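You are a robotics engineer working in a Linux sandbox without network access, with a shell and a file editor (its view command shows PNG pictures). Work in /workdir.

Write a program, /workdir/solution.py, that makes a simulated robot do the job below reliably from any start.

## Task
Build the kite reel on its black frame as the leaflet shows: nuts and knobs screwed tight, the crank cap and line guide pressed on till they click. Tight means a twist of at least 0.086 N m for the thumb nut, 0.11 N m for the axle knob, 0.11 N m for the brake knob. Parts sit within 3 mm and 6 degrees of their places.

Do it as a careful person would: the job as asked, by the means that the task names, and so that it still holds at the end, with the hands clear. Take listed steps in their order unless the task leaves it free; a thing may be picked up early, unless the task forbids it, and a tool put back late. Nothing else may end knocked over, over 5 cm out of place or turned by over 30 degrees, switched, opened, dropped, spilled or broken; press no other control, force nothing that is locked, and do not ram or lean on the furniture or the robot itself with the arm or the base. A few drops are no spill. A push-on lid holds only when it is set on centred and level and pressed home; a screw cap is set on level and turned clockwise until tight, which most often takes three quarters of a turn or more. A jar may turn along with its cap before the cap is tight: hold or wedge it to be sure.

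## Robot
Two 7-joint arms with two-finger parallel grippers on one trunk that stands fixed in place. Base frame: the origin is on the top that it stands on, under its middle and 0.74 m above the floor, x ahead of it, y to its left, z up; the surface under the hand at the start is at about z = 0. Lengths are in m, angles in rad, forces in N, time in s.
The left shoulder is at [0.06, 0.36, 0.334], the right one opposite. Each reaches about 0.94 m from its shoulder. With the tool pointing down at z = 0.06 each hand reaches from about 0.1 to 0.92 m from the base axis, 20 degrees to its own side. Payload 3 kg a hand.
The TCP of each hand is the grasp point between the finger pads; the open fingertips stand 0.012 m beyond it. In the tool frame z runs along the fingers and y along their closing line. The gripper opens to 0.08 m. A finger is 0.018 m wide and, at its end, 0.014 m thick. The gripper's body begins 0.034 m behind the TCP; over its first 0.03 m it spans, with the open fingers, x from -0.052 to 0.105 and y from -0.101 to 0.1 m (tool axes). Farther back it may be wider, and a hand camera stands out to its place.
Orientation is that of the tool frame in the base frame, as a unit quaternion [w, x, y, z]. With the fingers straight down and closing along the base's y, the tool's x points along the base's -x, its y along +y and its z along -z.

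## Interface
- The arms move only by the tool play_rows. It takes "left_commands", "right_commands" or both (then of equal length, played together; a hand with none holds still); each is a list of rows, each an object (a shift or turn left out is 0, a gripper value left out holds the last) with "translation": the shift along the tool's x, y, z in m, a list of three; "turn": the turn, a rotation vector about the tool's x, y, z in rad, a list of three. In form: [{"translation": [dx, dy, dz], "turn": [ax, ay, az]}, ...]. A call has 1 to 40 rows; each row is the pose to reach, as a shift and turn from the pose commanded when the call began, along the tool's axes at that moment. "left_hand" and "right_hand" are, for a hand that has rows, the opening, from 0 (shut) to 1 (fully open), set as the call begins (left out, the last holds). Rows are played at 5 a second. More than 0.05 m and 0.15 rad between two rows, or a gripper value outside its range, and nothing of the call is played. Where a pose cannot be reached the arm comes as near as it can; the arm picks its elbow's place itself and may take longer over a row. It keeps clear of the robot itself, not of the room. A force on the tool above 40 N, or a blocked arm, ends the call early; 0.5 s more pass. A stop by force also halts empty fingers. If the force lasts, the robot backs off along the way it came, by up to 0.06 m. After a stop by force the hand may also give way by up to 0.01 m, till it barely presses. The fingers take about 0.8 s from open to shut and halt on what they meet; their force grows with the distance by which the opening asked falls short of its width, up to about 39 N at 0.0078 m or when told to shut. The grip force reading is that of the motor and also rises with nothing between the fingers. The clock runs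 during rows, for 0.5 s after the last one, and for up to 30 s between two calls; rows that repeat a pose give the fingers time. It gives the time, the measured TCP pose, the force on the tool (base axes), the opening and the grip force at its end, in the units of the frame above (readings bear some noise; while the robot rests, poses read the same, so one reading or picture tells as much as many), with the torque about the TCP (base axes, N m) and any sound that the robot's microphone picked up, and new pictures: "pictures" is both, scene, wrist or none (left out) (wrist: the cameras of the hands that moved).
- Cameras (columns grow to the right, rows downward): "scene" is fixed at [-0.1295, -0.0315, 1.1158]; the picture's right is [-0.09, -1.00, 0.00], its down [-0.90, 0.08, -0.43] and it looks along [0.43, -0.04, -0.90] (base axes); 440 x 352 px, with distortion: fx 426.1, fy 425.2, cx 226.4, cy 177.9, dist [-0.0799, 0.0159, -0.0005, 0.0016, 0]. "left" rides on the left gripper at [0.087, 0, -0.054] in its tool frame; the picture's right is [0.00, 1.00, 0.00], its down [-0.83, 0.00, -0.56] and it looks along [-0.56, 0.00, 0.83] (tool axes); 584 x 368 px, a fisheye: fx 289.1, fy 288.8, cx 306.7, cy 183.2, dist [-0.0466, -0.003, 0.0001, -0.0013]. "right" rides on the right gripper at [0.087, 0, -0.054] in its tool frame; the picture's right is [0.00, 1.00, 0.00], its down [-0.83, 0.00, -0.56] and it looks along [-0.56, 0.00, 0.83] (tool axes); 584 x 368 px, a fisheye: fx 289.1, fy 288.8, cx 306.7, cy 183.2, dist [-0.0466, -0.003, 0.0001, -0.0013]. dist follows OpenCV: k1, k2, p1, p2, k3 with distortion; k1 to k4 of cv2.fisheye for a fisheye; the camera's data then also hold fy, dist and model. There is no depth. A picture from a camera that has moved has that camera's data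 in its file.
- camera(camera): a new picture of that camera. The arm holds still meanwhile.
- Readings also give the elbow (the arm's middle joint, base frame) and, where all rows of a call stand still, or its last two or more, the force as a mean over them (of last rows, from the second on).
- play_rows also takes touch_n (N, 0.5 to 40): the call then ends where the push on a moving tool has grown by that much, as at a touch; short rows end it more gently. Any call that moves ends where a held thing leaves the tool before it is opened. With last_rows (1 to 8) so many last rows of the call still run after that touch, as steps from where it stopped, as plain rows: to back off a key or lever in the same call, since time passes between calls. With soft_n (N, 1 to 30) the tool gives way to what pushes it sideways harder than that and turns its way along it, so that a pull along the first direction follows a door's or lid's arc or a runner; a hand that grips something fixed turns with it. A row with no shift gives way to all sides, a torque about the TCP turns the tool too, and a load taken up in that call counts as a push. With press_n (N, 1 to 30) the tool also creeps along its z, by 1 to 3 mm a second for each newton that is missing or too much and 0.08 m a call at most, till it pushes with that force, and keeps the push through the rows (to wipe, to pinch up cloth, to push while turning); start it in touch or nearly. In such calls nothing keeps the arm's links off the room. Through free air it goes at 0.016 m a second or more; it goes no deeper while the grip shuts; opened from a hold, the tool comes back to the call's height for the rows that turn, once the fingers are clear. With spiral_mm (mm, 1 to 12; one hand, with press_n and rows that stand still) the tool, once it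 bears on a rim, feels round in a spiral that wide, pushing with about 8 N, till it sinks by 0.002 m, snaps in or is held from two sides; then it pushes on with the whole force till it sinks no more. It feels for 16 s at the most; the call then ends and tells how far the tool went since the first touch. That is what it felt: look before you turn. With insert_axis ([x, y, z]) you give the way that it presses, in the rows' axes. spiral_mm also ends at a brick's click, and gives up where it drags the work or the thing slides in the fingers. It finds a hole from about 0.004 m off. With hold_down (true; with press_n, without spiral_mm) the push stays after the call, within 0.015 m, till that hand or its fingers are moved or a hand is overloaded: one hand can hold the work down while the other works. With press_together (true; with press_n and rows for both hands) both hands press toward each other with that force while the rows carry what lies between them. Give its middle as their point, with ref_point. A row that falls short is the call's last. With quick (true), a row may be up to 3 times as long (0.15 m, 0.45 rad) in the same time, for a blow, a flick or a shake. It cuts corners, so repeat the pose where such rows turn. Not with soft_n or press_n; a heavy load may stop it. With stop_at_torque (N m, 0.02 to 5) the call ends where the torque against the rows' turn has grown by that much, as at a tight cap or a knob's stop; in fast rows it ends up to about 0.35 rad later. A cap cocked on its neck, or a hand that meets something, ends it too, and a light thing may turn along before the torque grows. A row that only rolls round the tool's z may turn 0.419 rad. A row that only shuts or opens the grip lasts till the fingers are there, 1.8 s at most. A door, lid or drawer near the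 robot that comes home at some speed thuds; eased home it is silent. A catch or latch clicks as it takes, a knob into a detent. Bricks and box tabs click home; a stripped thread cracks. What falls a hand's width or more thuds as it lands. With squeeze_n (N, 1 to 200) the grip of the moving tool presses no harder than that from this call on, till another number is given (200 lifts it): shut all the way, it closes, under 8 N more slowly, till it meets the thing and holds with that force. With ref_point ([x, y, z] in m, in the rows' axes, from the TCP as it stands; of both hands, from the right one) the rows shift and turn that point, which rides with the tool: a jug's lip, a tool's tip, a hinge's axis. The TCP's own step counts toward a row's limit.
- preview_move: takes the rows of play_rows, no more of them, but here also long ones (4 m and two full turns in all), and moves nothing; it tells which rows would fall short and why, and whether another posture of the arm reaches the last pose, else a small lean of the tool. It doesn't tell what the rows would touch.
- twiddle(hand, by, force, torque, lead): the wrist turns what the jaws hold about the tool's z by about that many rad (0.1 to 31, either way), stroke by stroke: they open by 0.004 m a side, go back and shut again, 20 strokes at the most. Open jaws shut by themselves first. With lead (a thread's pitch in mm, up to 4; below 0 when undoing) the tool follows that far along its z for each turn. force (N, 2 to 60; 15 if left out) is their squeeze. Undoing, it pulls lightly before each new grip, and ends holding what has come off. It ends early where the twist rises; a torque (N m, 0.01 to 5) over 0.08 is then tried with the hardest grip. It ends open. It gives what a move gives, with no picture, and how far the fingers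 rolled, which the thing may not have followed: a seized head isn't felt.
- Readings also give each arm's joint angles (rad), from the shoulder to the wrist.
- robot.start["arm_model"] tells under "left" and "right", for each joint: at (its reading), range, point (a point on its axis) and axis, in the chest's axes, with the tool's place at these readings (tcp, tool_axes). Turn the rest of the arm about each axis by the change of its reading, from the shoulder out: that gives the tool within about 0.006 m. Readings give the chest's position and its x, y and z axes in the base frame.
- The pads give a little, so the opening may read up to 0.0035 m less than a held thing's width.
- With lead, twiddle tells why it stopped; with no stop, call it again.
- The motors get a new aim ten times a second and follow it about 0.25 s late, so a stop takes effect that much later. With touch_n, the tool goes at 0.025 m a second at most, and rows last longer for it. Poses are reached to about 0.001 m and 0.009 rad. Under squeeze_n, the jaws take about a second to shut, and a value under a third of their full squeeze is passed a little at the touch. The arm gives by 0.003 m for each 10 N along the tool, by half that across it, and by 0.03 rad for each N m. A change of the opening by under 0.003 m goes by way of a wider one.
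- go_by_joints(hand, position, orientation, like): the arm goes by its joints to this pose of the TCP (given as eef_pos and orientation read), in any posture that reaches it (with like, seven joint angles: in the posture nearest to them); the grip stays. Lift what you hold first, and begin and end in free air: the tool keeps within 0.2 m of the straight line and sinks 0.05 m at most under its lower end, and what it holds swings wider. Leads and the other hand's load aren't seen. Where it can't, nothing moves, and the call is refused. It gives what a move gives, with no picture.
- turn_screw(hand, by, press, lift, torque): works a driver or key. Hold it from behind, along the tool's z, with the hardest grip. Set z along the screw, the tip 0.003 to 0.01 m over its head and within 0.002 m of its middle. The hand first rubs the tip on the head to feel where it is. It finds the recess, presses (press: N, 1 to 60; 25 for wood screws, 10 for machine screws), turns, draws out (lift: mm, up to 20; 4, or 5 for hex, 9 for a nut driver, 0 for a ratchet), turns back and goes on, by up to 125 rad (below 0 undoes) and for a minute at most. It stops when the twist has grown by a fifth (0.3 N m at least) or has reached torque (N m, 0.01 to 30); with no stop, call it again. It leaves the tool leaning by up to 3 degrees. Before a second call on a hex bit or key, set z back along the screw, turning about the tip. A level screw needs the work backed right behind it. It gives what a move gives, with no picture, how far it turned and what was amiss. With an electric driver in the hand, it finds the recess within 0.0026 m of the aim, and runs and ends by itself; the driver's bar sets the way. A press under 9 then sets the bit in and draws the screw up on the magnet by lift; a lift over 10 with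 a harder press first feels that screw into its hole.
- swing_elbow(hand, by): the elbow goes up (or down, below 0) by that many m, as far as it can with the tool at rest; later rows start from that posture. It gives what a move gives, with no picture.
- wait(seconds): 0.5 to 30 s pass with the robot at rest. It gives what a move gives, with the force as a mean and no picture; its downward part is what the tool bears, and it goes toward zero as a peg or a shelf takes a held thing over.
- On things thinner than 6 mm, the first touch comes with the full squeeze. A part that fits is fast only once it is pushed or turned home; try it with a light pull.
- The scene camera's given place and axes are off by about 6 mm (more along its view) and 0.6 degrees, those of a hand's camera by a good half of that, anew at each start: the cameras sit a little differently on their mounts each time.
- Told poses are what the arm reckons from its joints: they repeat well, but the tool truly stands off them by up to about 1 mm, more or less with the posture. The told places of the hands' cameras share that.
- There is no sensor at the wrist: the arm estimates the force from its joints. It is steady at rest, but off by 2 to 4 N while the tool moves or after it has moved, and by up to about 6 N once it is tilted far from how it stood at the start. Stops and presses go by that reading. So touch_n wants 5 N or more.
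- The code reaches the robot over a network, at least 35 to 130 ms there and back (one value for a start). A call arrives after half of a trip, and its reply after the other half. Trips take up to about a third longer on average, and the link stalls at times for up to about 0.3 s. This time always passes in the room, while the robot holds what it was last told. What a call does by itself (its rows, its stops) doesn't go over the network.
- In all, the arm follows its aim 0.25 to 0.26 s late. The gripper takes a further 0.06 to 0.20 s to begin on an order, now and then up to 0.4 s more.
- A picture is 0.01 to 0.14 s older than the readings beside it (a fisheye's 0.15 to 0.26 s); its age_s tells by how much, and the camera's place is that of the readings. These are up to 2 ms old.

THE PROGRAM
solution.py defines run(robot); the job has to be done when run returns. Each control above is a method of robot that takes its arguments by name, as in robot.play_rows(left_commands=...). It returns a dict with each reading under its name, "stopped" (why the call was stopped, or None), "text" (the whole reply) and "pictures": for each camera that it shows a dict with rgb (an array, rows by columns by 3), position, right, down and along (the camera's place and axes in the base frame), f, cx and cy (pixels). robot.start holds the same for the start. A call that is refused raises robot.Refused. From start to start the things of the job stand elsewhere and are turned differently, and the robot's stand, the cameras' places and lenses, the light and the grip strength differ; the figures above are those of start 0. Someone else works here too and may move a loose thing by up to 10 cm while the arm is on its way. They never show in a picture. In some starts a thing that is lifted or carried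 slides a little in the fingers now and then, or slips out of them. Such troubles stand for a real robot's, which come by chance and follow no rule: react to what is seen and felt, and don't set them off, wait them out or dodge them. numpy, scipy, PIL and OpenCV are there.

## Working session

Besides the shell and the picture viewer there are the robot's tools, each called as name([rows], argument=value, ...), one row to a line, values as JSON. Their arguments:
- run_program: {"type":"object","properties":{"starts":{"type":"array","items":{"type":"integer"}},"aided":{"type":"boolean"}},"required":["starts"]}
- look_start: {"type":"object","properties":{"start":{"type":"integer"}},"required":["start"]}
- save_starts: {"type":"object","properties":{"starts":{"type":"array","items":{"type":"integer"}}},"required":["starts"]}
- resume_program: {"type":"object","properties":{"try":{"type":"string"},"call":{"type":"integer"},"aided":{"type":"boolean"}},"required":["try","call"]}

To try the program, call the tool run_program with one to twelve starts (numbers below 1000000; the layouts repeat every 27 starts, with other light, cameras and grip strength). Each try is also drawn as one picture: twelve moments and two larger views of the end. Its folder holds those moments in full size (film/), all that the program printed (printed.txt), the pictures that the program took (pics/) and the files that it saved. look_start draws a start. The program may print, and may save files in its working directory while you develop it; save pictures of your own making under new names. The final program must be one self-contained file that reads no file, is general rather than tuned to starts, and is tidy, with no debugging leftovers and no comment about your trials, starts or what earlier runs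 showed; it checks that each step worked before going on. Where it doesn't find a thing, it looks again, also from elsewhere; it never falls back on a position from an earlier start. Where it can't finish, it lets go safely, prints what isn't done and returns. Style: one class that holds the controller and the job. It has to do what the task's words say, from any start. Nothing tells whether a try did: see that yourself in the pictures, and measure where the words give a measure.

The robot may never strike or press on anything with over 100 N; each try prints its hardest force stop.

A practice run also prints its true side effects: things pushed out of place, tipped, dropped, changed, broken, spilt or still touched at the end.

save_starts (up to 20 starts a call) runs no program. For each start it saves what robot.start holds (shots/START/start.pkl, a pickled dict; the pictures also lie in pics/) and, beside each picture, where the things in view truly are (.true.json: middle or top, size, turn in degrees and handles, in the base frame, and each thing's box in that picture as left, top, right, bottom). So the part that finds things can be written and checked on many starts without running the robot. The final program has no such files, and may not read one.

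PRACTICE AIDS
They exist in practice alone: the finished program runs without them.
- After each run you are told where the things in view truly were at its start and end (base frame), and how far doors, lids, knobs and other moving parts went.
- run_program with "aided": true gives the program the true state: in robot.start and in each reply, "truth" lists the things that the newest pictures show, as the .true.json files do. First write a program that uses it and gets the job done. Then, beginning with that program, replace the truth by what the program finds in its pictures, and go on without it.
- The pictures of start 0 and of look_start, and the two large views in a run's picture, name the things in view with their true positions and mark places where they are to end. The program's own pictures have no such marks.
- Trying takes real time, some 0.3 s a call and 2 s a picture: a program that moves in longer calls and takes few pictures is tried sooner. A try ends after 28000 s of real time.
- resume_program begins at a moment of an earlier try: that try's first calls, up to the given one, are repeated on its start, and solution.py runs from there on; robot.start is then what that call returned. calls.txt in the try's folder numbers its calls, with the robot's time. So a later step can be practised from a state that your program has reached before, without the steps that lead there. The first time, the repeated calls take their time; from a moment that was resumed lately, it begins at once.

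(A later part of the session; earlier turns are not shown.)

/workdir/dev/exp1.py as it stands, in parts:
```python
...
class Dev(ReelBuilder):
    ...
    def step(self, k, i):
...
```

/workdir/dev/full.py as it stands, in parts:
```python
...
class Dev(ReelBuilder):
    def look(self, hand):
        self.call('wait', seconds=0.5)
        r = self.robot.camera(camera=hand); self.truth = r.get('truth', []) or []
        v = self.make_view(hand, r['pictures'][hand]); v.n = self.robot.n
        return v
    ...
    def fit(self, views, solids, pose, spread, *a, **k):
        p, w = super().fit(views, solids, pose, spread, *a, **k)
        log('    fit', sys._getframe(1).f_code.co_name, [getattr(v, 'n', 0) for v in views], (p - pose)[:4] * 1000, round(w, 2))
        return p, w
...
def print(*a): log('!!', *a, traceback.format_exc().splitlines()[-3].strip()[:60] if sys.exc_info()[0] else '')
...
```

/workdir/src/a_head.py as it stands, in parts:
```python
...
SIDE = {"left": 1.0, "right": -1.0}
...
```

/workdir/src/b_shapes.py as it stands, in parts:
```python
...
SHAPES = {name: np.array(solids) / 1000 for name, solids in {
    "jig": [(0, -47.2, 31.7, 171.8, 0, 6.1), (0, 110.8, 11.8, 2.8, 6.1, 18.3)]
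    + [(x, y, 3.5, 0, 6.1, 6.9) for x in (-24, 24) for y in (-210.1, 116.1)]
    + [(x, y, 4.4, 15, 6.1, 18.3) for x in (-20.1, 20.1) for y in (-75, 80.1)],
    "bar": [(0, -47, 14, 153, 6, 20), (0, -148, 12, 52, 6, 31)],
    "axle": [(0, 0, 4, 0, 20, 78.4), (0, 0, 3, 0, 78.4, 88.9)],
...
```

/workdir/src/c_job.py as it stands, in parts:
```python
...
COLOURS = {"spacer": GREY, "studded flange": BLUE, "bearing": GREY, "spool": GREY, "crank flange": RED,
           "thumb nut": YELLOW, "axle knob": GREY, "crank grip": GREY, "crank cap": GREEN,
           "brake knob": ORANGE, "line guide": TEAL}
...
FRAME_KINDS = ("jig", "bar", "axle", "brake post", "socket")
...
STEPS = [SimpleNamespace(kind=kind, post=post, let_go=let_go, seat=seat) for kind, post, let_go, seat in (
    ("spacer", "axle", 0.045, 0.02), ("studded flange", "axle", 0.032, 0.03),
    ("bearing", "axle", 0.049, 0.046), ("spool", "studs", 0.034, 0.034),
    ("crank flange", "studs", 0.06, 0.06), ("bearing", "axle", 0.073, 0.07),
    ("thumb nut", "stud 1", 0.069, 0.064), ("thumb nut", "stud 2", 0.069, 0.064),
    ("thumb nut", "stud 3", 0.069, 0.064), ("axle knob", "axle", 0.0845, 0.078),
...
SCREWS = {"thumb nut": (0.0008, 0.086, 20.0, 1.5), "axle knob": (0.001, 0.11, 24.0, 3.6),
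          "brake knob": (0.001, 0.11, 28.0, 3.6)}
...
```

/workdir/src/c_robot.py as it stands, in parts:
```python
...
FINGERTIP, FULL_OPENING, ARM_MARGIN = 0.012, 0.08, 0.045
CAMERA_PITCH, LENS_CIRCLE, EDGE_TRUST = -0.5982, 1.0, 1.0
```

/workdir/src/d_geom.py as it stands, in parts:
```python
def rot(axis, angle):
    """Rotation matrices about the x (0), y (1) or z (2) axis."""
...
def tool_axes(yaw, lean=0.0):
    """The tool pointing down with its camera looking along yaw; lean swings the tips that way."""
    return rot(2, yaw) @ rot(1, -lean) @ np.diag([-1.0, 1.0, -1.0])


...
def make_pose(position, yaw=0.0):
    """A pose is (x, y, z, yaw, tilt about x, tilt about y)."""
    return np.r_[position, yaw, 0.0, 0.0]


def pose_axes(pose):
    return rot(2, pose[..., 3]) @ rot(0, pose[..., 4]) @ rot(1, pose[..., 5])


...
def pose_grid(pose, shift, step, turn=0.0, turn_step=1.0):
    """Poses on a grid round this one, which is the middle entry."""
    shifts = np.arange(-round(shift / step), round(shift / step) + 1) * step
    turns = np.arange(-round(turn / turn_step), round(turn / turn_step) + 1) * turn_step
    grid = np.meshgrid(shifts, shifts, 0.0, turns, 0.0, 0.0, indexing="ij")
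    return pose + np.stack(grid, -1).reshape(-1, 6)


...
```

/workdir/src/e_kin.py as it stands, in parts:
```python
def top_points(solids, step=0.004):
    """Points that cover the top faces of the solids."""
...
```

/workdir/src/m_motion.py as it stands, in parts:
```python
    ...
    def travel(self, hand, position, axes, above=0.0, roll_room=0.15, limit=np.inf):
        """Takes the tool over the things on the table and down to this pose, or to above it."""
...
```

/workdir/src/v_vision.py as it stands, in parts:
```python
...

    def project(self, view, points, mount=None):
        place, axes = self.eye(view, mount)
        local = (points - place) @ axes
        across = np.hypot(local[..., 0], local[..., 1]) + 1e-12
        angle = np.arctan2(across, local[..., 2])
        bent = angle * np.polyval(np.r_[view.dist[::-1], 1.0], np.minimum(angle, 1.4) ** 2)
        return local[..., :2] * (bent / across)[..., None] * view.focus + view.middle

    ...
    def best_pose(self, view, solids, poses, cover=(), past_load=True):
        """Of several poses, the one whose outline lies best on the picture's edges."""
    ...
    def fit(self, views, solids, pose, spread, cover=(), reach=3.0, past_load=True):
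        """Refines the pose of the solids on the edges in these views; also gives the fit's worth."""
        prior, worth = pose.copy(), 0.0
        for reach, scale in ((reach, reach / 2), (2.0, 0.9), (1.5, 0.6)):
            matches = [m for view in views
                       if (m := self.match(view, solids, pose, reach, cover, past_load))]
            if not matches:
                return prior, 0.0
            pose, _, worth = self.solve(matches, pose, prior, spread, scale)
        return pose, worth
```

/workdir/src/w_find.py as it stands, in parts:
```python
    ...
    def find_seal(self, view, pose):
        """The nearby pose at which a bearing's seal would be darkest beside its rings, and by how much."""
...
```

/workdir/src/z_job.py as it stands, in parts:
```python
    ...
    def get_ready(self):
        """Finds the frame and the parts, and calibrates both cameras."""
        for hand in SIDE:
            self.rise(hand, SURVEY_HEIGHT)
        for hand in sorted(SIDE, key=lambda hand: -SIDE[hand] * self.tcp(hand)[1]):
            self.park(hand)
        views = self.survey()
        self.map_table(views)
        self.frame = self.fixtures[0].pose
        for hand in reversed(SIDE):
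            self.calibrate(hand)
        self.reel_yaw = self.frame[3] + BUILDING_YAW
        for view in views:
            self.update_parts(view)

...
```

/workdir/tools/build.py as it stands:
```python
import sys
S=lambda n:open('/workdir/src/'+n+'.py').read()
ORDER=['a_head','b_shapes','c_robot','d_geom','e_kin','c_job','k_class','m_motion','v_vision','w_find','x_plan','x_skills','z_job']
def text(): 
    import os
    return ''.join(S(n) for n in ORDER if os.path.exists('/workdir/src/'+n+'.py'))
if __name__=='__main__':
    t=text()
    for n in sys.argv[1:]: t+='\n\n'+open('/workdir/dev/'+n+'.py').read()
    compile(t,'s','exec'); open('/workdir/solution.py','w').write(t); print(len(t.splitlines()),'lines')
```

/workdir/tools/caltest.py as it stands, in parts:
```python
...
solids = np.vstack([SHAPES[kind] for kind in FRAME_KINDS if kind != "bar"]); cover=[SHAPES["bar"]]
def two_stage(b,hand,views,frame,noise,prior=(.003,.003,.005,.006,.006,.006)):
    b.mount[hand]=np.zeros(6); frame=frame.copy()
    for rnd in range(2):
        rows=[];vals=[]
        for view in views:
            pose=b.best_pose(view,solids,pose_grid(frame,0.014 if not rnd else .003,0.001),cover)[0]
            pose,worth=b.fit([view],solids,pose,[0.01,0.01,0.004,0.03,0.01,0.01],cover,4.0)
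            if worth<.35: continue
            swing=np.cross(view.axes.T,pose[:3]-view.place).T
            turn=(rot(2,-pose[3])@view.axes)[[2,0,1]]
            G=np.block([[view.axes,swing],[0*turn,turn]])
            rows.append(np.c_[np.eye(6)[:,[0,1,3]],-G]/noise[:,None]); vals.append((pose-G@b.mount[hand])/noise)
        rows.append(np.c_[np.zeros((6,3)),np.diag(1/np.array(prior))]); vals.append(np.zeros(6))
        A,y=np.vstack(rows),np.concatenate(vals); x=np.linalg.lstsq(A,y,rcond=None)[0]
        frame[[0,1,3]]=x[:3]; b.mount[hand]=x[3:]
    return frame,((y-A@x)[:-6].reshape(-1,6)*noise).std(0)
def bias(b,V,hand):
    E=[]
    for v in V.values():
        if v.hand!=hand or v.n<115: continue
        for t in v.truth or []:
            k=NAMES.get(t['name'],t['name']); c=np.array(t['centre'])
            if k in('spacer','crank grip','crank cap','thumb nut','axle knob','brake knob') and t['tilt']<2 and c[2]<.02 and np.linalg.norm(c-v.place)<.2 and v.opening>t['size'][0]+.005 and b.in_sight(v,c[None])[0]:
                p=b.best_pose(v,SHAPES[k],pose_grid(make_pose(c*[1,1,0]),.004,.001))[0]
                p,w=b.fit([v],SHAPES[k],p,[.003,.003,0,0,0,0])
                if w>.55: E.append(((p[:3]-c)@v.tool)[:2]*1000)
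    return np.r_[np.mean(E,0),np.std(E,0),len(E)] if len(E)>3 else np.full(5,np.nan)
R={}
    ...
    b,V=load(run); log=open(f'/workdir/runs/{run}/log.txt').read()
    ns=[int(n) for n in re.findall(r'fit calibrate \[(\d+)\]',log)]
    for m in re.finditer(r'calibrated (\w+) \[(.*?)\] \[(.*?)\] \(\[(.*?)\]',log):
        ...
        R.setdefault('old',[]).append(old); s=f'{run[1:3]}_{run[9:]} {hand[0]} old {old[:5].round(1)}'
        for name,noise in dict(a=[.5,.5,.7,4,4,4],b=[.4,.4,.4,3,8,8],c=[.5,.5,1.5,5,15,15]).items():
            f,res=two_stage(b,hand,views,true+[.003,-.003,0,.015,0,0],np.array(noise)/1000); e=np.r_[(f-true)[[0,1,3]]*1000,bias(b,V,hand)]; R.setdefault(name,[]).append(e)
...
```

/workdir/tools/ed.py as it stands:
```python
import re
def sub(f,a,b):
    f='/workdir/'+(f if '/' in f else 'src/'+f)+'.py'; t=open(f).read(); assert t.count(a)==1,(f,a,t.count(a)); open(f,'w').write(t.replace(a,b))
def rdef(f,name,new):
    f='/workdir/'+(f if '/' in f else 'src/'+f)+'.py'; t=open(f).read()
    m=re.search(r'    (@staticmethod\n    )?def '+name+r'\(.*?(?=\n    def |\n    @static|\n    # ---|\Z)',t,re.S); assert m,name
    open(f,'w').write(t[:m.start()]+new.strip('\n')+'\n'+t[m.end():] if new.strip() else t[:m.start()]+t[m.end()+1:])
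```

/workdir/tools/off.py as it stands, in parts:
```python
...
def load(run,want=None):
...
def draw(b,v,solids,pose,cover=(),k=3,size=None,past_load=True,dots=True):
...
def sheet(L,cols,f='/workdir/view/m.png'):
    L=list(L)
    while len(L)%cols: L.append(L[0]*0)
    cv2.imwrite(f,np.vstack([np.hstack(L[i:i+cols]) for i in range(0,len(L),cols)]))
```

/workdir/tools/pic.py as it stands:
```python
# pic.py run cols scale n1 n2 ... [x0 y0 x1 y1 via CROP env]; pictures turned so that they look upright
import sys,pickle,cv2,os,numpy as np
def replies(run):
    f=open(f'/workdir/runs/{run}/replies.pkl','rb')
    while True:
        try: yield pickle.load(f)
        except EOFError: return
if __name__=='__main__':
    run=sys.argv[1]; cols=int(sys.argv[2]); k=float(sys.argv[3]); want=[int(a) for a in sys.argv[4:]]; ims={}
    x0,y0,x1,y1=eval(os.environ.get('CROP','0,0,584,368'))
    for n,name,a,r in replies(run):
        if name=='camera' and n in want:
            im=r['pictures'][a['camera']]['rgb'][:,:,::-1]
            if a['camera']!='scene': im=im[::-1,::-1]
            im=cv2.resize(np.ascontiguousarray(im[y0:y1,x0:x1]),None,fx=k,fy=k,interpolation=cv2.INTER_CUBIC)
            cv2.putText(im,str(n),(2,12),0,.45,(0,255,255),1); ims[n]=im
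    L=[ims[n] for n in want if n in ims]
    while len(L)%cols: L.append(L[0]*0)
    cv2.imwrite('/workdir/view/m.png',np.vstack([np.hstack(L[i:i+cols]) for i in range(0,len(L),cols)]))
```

```bash
cd /workdir/tools; cat > _a.py <<'E'
from off import *
solids = np.vstack([SHAPES[kind] for kind in FRAME_KINDS if kind != "bar"]); cover=[SHAPES["bar"]]
b,V=load('030_start1',lambda n:n in(84,88,93,98,105,111)); L=[]
b.mount['left']=np.array([3,.5,5.6,-2.4,-5,0])/1000; frame=make_pose([.335,-.06,0])
for v in V.values():
    pose=b.best_pose(v,solids,pose_grid(frame,.005,0.001),cover)[0]
    pose,worth=b.fit([v],solids,pose,[0.01,0.01,0.004,0.03,0.01,0.01],cover,4.0)
    print(v.n,(pose-frame)*1000,worth); L.append(draw(b,v,solids,pose,cover,k=2,size=(800,620)))
sheet(L[1:5],2)
E
python3 _a.py
```

```text
84 [-1.48 -0.09  1.92 -3.5  -1.45 -2.23] 0.7828932926139277
88 [-1.58 -0.04  2.08 -3.41 -1.56 -1.84] 0.7867222371836012
93 [-0.82  0.14  2.73 -3.12 -1.38 -4.64] 0.7819233403948536
98 [ 0.44  1.6   1.95 -3.76 -2.55 -0.42] 0.76571246559615
105 [ 0.48 -1.38  1.98 -3.13  1.7  -3.04] 0.7484978944800986
111 [ 2.26  0.02  2.12 -3.12  0.25  2.14] 0.8262024311547086
```

View /workdir/view/m.png

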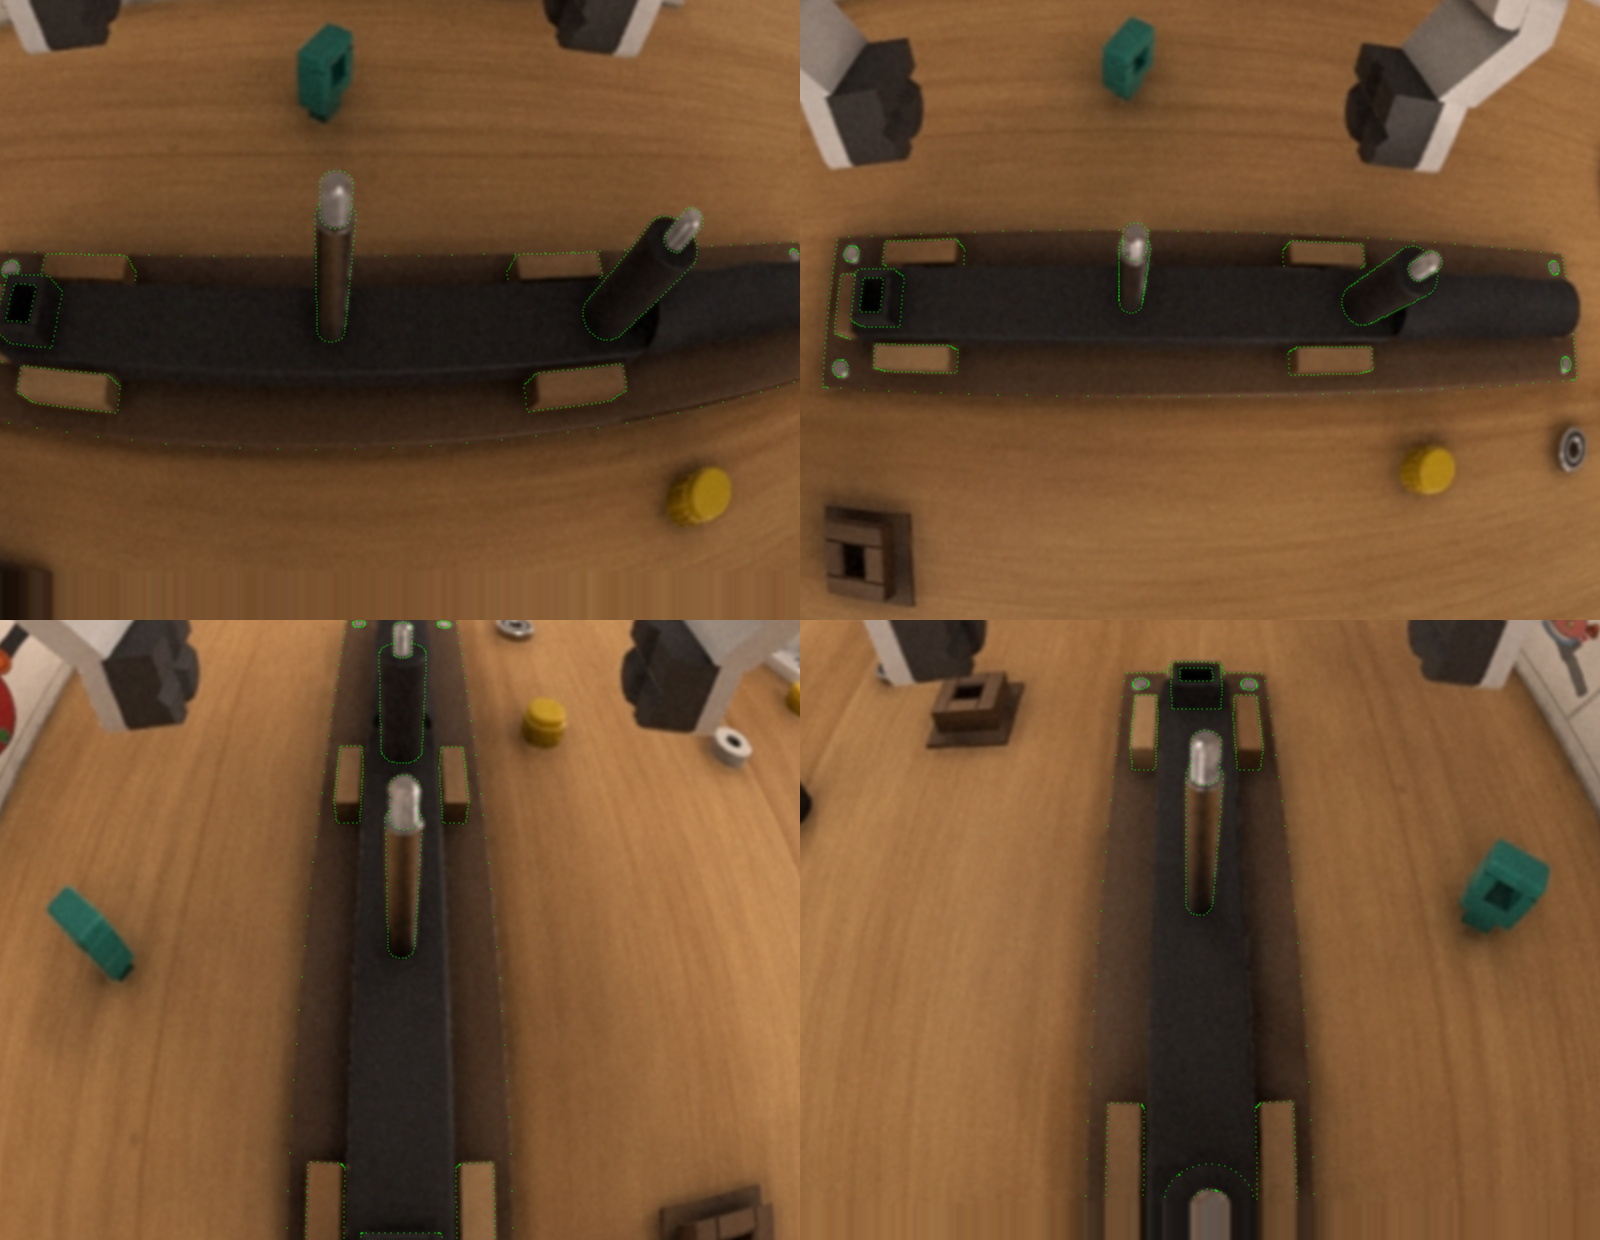

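```bash
cd /workdir/tools; cat > _a.py <<'E'
from ed import *
rdef('z_job','calibrate','''
    def frame_views(self, hand):
        """Views of the frame from several heights and from all sides."""
        views, side = [], SIDE[hand]
        for x, z, yaw, lean in ((0.0, 0.19, 0.0, 0.0), (0.02, 0.125, 0.0, 0.0), (0.01, 0.14, 0.0, -0.4),
                                (0.0, 0.125, -side, 0.0), (0.0, 0.125, side, 0.0), (0.0, 0.15, 2 * side, 0.0)):
            axes = tool_axes(yaw * np.pi / 2, lean)
            places = [self.frame[:3] + [x + aside, -side * aside, z] for aside in (0.0, 0.025, 0.05)]
            if any(self.travel(hand, place, axes, limit=limit) for limit in (2.0, np.inf) for place in places):
                views.append(self.look(hand))
        return views

    def frame_in(self, view):
        """The frame's pose as this one view shows it, and the worth of the fit."""
        solids = np.vstack([SHAPES[kind] for kind in FRAME_KINDS if kind != "bar"])
        cover, fits = [SHAPES["bar"]], []
        for height in (-0.005, 0.0, 0.005):
            poses = pose_grid(self.frame + [0, 0, height, 0, 0, 0], 0.014, 0.001)
            pose = self.best_pose(view, solids, poses, cover)[0]
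            for _ in range(2):
                pose, worth = self.fit([view], solids, pose, [0.01, 0.01, 0.004, 0.03, 0.01, 0.01], cover, 4.0)
            fits.append((pose, worth))
        return max(fits, key=lambda found: found[1])

    def calibrate(self, hand, views):
        """Finds the mount of the camera for which all its views show the frame at one and the same pose."""
        for _ in range(3):
            fits = [(view, *self.frame_in(view)) for view in views]
            least = max([0.35] + [0.75 * worth for _, _, worth in fits])
            slopes, values = [np.c_[np.zeros((6, 3)), np.diag(1 / MOUNT_SPREAD)]], [np.zeros(6)]
            for view, pose, _ in (found for found in fits if found[2] > least):
                swing = np.cross(view.axes.T, pose[:3] - view.place).T
                turn = (rot(2, -pose[3]) @ view.axes)[[2, 0, 1]]
                effect = np.block([[view.axes, swing], [np.zeros((3, 3)), turn]])
                slopes.append(np.c_[np.eye(6)[:, [0, 1, 3]], -effect] / ARM_SPREAD[:, None])
                values.append((pose - effect @ self.mount[hand]) / ARM_SPREAD)
            if len(slopes) < 3:
                raise RuntimeError(f"the {hand} camera does not see enough of the frame")
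            solution = np.linalg.lstsq(np.vstack(slopes), np.concatenate(values), rcond=None)[0]
            self.frame[[0, 1, 3]], self.mount[hand] = np.split(solution, [3])
''')
sub('z_job','self.calibrate(hand)','self.calibrate(hand, self.frame_views(hand))')
sub('c_robot','CAMERA_PITCH, LENS_CIRCLE, EDGE_TRUST = -0.5982, 1.0, 1.0\n','''CAMERA_PITCH, LENS_CIRCLE = -0.5982, 1.0

# How far a camera may sit off its told place and axes, and how far a view may err through the arm.
MOUNT_SPREAD = np.array([0.003, 0.003, 0.005, 0.006, 0.006, 0.006])
ARM_SPREAD = np.array([0.0005, 0.0005, 0.0007, 0.004, 0.004, 0.004])
''')
rdef('v_vision','eye','''
    def eye(self, view):
        """The camera's true place and axes: the told ones, corrected by the calibration."""
        mount = self.mount[view.hand]
        return (view.place + view.axes @ mount[:3],
                view.axes @ Rotation.from_rotvec(mount[3:]).as_matrix())
''')
sub('v_vision','''    def project(self, view, points, mount=None):
        place, axes = self.eye(view, mount)''','''    def project(self, view, points):
        place, axes = self.eye(view)''')
rdef('v_vision','solve','''
    def solve(self, matches, pose, prior, spread, scale):
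        """Robust least squares for a pose; also gives the share of the outline that lies on an edge."""
        pose, spread, free = pose.copy(), np.asarray(spread, float), np.flatnonzero(spread)
        strengths = np.concatenate([m.weights for m in matches])

        def misses(guess):
            axes = pose_axes(guess)
            return np.concatenate([((self.project(m.view, guess[:3] + m.points @ axes.T) - m.pixels)
                                    * m.normals).sum(1) for m in matches])

        miss = misses(pose)
        slopes = np.array([(misses(pose + 1e-5 * np.eye(6)[k]) - miss) / 1e-5 for k in free]).T
        for softness in (3.0, 1.5, 1.0, 1.0):
            weights = strengths / (1 + (miss / (scale * softness)) ** 2) ** 2
            stiffness = slopes.T @ (slopes * weights[:, None]) + np.diag(spread[free] ** -2.0)
            pull = slopes.T @ (weights * miss) + (pose - prior)[free] / spread[free] ** 2
            pose[free] -= np.linalg.solve(stiffness, pull)
            miss = misses(pose)
        return pose, float(np.mean(strengths * (np.abs(miss) < 0.9)))
''')
sub('v_vision','pose, _, worth = self.solve','pose, worth = self.solve')
t=open('caltest.py').read()
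t=t[:t.index('def two_stage')]+t[t.index('def bias'):t.index('        for name,noise')]+'''        b.mount[hand]=np.zeros(6); b.frame=true+[.004,-.004,0,.02,0,0]; import time; t0=time.time(); b.calibrate(hand,views); t0=time.time()-t0
        e=np.r_[(b.frame-true)[[0,1,3]]*1000,bias(b,V,hand)]; R.setdefault('new',[]).append(e)
        print(s,'new',e[:5].round(1),(b.mount[hand]*1000).round(1),min(b.frame_in(v)[1] for v in views).__round__(2),round(t0))
for k,E in R.items(): print(k,np.sqrt(np.nanmean(np.square(E),0))[:7].round(2))
'''
open('caltest.py','w').write(t)
E
python3 _a.py; OMP_NUM_THREADS=1 python3 caltest.py 027_start16 028_start0 028_start11 029_start1 030_start1 030_start14 030_start24
```

```text
27_16 r old [-1.  -0.9  4.4  0.6 -1. ] new [-1.  -0.9  5.3  0.7 -1. ] [ 0.7  0.9  2.4 -2.4 -2.1  0.1] 0.71 12
27_16 l old [-0.1 -0.2 -0.9 -1.5 -0.2] new [-0.1 -0.2 -1.8 -1.   0.2] [ 2.5 -1.9 -0.6 -6.5  1.2 -1. ] 0.74 12
28_0 r old [ 0.6 -1.   1.9 -0.8 -1.1] new [ 0.6 -1.  -4.8 -0.1 -0.8] [ 1.   0.6  5.5  1.3  6.  -0.8] 0.68 11
28_0 l old [-0.1 -0.3 -1.1 -0.2 -0.2] new [-0.1 -0.3 -2.4 -0.  -0.1] [-2.7 -0.6  0.9  2.2  6.   3.2] 0.75 11
28_11 r old [ 0.8 -0.9 -1.  -2.  -0.3] new [ 0.9 -0.9 -0.1 -2.2 -0.1] [-4.7  1.6  0.4  4.3  1.9  4.7] 0.74 11
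28_11 l old [-0.2 -0.3  0.1 -0.1 -0.4] new [-0.2 -0.3  0.5  0.4 -0.3] [ 1.8 -0.4  6.2 -1.6 -4.8 -1.8] 0.76 12
29_1 r old [-1.1 -0.5 -7.4  nan  nan] new [-0.9 -0.7 -6.6  nan  nan] [-1.6 -2.7  3.1 -2.2  2.8  0.4] 0.75 13
29_1 l old [ 0.4 -0.  -4.3 -1.1  0.2] new [ 0.3  0.  -1.3 -0.3  0.1] [ 2.6  1.2  8.2 -0.7 -2.4 -1.1] 0.74 12
30_1 r old [-1.  -0.4 -8.4  0.9 -0.3] new [-0.9 -0.6 -6.7  1.4 -0.4] [-1.5 -2.7  3.2 -2.3  2.3  0.7] 0.74 13
30_1 l old [ 0.4 -0.  64.8 -0.4 -1.7] new [ 0.3  0.1 -1.8 -0.3  0.3] [ 2.6  1.3  8.3 -0.1 -2.9 -0.6] 0.75 13
30_14 r old [-0.6 -1.4  0.2  1.1 -0.4] new [-1.  -0.6 -0.8  0.9 -0. ] [-0.9 -2.4  5.3 -1.8 -0.4 -2. ] 0.73 14
30_14 l old [-0.3 -0.4 -0.7  0.  -0.1] new [-0.4 -0.5 -1.5  0.3 -0.1] [ 1.9  0.3 -5.  -2.7  0.3 -1.8] 0.71 11
30_24 r old [-0.8  0.1  2.8  0.8 -0.1] new [-0.7  0.   0.4  0.8 -0. ] [ 0.7  1.8 -3.5 -6.4  8.9  3.6] 0.78 11
30_24 l old [ 0.1  0.   0.7 -0.2  0.2] new [0.  0.  0.5 0.2 0.1] [-1.1  1.4 -3.4 -4.4  1.8  0.9] 0.76 11
old [ 0.64  0.63 17.69  0.93  0.67  1.17  0.71]
new [0.63 0.55 3.35 0.88 0.41 1.14 0.47]
```

```bash
cd /workdir/tools; cat > _a.py <<'E'
from off import *
import re,os
for run in ('028_start15','028_start24','028_start11'):
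    log=open(f'/workdir/runs/{run}/log.txt').read(); b,V=load(run); out=[]
    for m in re.finditer(r'calibrated (\w+) \[(.*?)\]',log): b.mount[m[1]]=np.array(m[2].split(),float)/1000
    for i,sec in enumerate(re.split(r'saved \d+ \d+\n',log)[1:15]):
        a=re.findall(r'fit measure_post \[(\d+), (\d+)\]',sec); c=re.findall(r'fit inspect \[(\d+), (\d+)\]',sec)
        if not a or not c: continue
        d=pickle.load(open(f'/workdir/runs/{run}/state{i+1}.pkl','rb'))[2]; b.parts=d['parts']; b.frame=d['frame']; b.reel_yaw=d['reel_yaw']
        part=[p for p in b.parts if p.state=='fitted' and p.step.kind==STEPS[i].kind and p.step.post==STEPS[i].post and p.step.seat==STEPS[i].seat][0]
        r=[]
        for ns in (a[-1],c[0]):
            views=[V[int(n)] for n in ns]; solids,cover=SHAPES[part.kind],[b.cover(part.pose,part)]
            p0=part.pose.copy(); p0[2]=STEPS[i].let_go if part.kind in SCREWS else p0[2]
            pose=b.best_pose(views[0],solids,pose_grid(p0,0.003,0.001),cover)[0]
            pose,w=b.fit(views,solids,pose,[0.003,0.003,0.003,0,0,0],cover)
            P=pose[:3]+top_points(solids[-1:] if part.kind in('thumb nut','brake knob','line guide') else solids[:1])
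            v=views[0]; at=tuple(b.project(v,P).round().astype(int).clip(0,[583,367]).T[::-1])
            r+=[round(w,2),round(float((v.colours[at]==COLOURS[part.kind]).mean()),1)]
            if part.kind=='bearing': r+=['seal',round(float(b.find_seal(views[0],pose)[1]),2)]
        out.append(f'{part.kind} {r}')
    print(run,'; '.join(out))
E
OMP_NUM_THREADS=1 python3 _a.py
```

```text
028_start15 spacer [0.27, 0.9, 0.76, 1.0]; studded flange [0.13, 0.0, 0.74, 0.8]; bearing [0.26, 0.2, 'seal', 0.05, 0.71, 0.9, 'seal', 0.53]; spool [0.16, 0.1, 0.94, 0.7]; crank flange [0.22, 0.0, 0.74, 0.8]; bearing [0.28, 0.1, 'seal', 0.49, 0.7, 0.8, 'seal', 0.64]; thumb nut [0.19, 0.0, 0.76, 0.8]; thumb nut [0.22, 0.0, 0.74, 0.9]; thumb nut [0.22, 0.0, 0.76, 0.8]; axle knob [0.3, 0.3, 0.69, 0.9]; crank grip [0.25, 0.1, 0.85, 0.7]; crank cap [0.28, 0.0, 0.76, 0.8]; brake knob [0.24, 0.0, 0.79, 1.0]; line guide [0.41, 0.0, 0.63, 1.0]
028_start24 spacer [0.23, 1.0, 0.73, 1.0]; studded flange [0.16, 0.0, 0.79, 0.8]; bearing [0.29, 0.2, 'seal', 0.11, 0.72, 1.0, 'seal', 0.93]; spool [0.12, 0.1, 0.9, 0.7]; crank flange [0.23, 0.0, 0.78, 0.8]; bearing [0.33, 0.1, 'seal', 0.65, 0.85, 0.9, 'seal', 1.0]; thumb nut [0.12, 0.0, 0.8, 0.7]; thumb nut [0.23, 0.0, 0.76, 0.9]; thumb nut [0.18, 0.0, 0.77, 0.8]; axle knob [0.35, 0.2, 0.7, 0.9]; crank grip [0.24, 0.1, 0.86, 0.7]; crank cap [0.27, 0.0, 0.19, 0.7]; brake knob [0.16, 0.0, 0.84, 1.0]; line guide [0.35, 0.0, 0.68, 0.9]
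028_start11 spacer [0.26, 1.0, 0.74, 1.0]; studded flange [0.16, 0.0, 0.75, 0.8]; bearing [0.37, 0.2, 'seal', 0.16, 0.53, 1.0, 'seal', 0.7]; spool [0.12, 0.1, 0.93, 0.7]; crank flange [0.21, 0.0, 0.81, 0.8]; bearing [0.41, 0.1, 'seal', 0.58, 0.56, 0.9, 'seal', 0.99]; thumb nut [0.12, 0.0, 0.75, 0.8]; thumb nut [0.23, 0.0, 0.78, 0.8]; thumb nut [0.17, 0.0, 0.74, 0.8]; axle knob [0.3, 0.3, 0.71, 0.9]; crank grip [0.25, 0.1, 0.86, 0.8]; crank cap [0.37, 0.0, 0.93, 0.8]; brake knob [0.2, 0.0, 0.81, 1.0]; line guide [0.38, 0.0, 0.63, 1.0]
```

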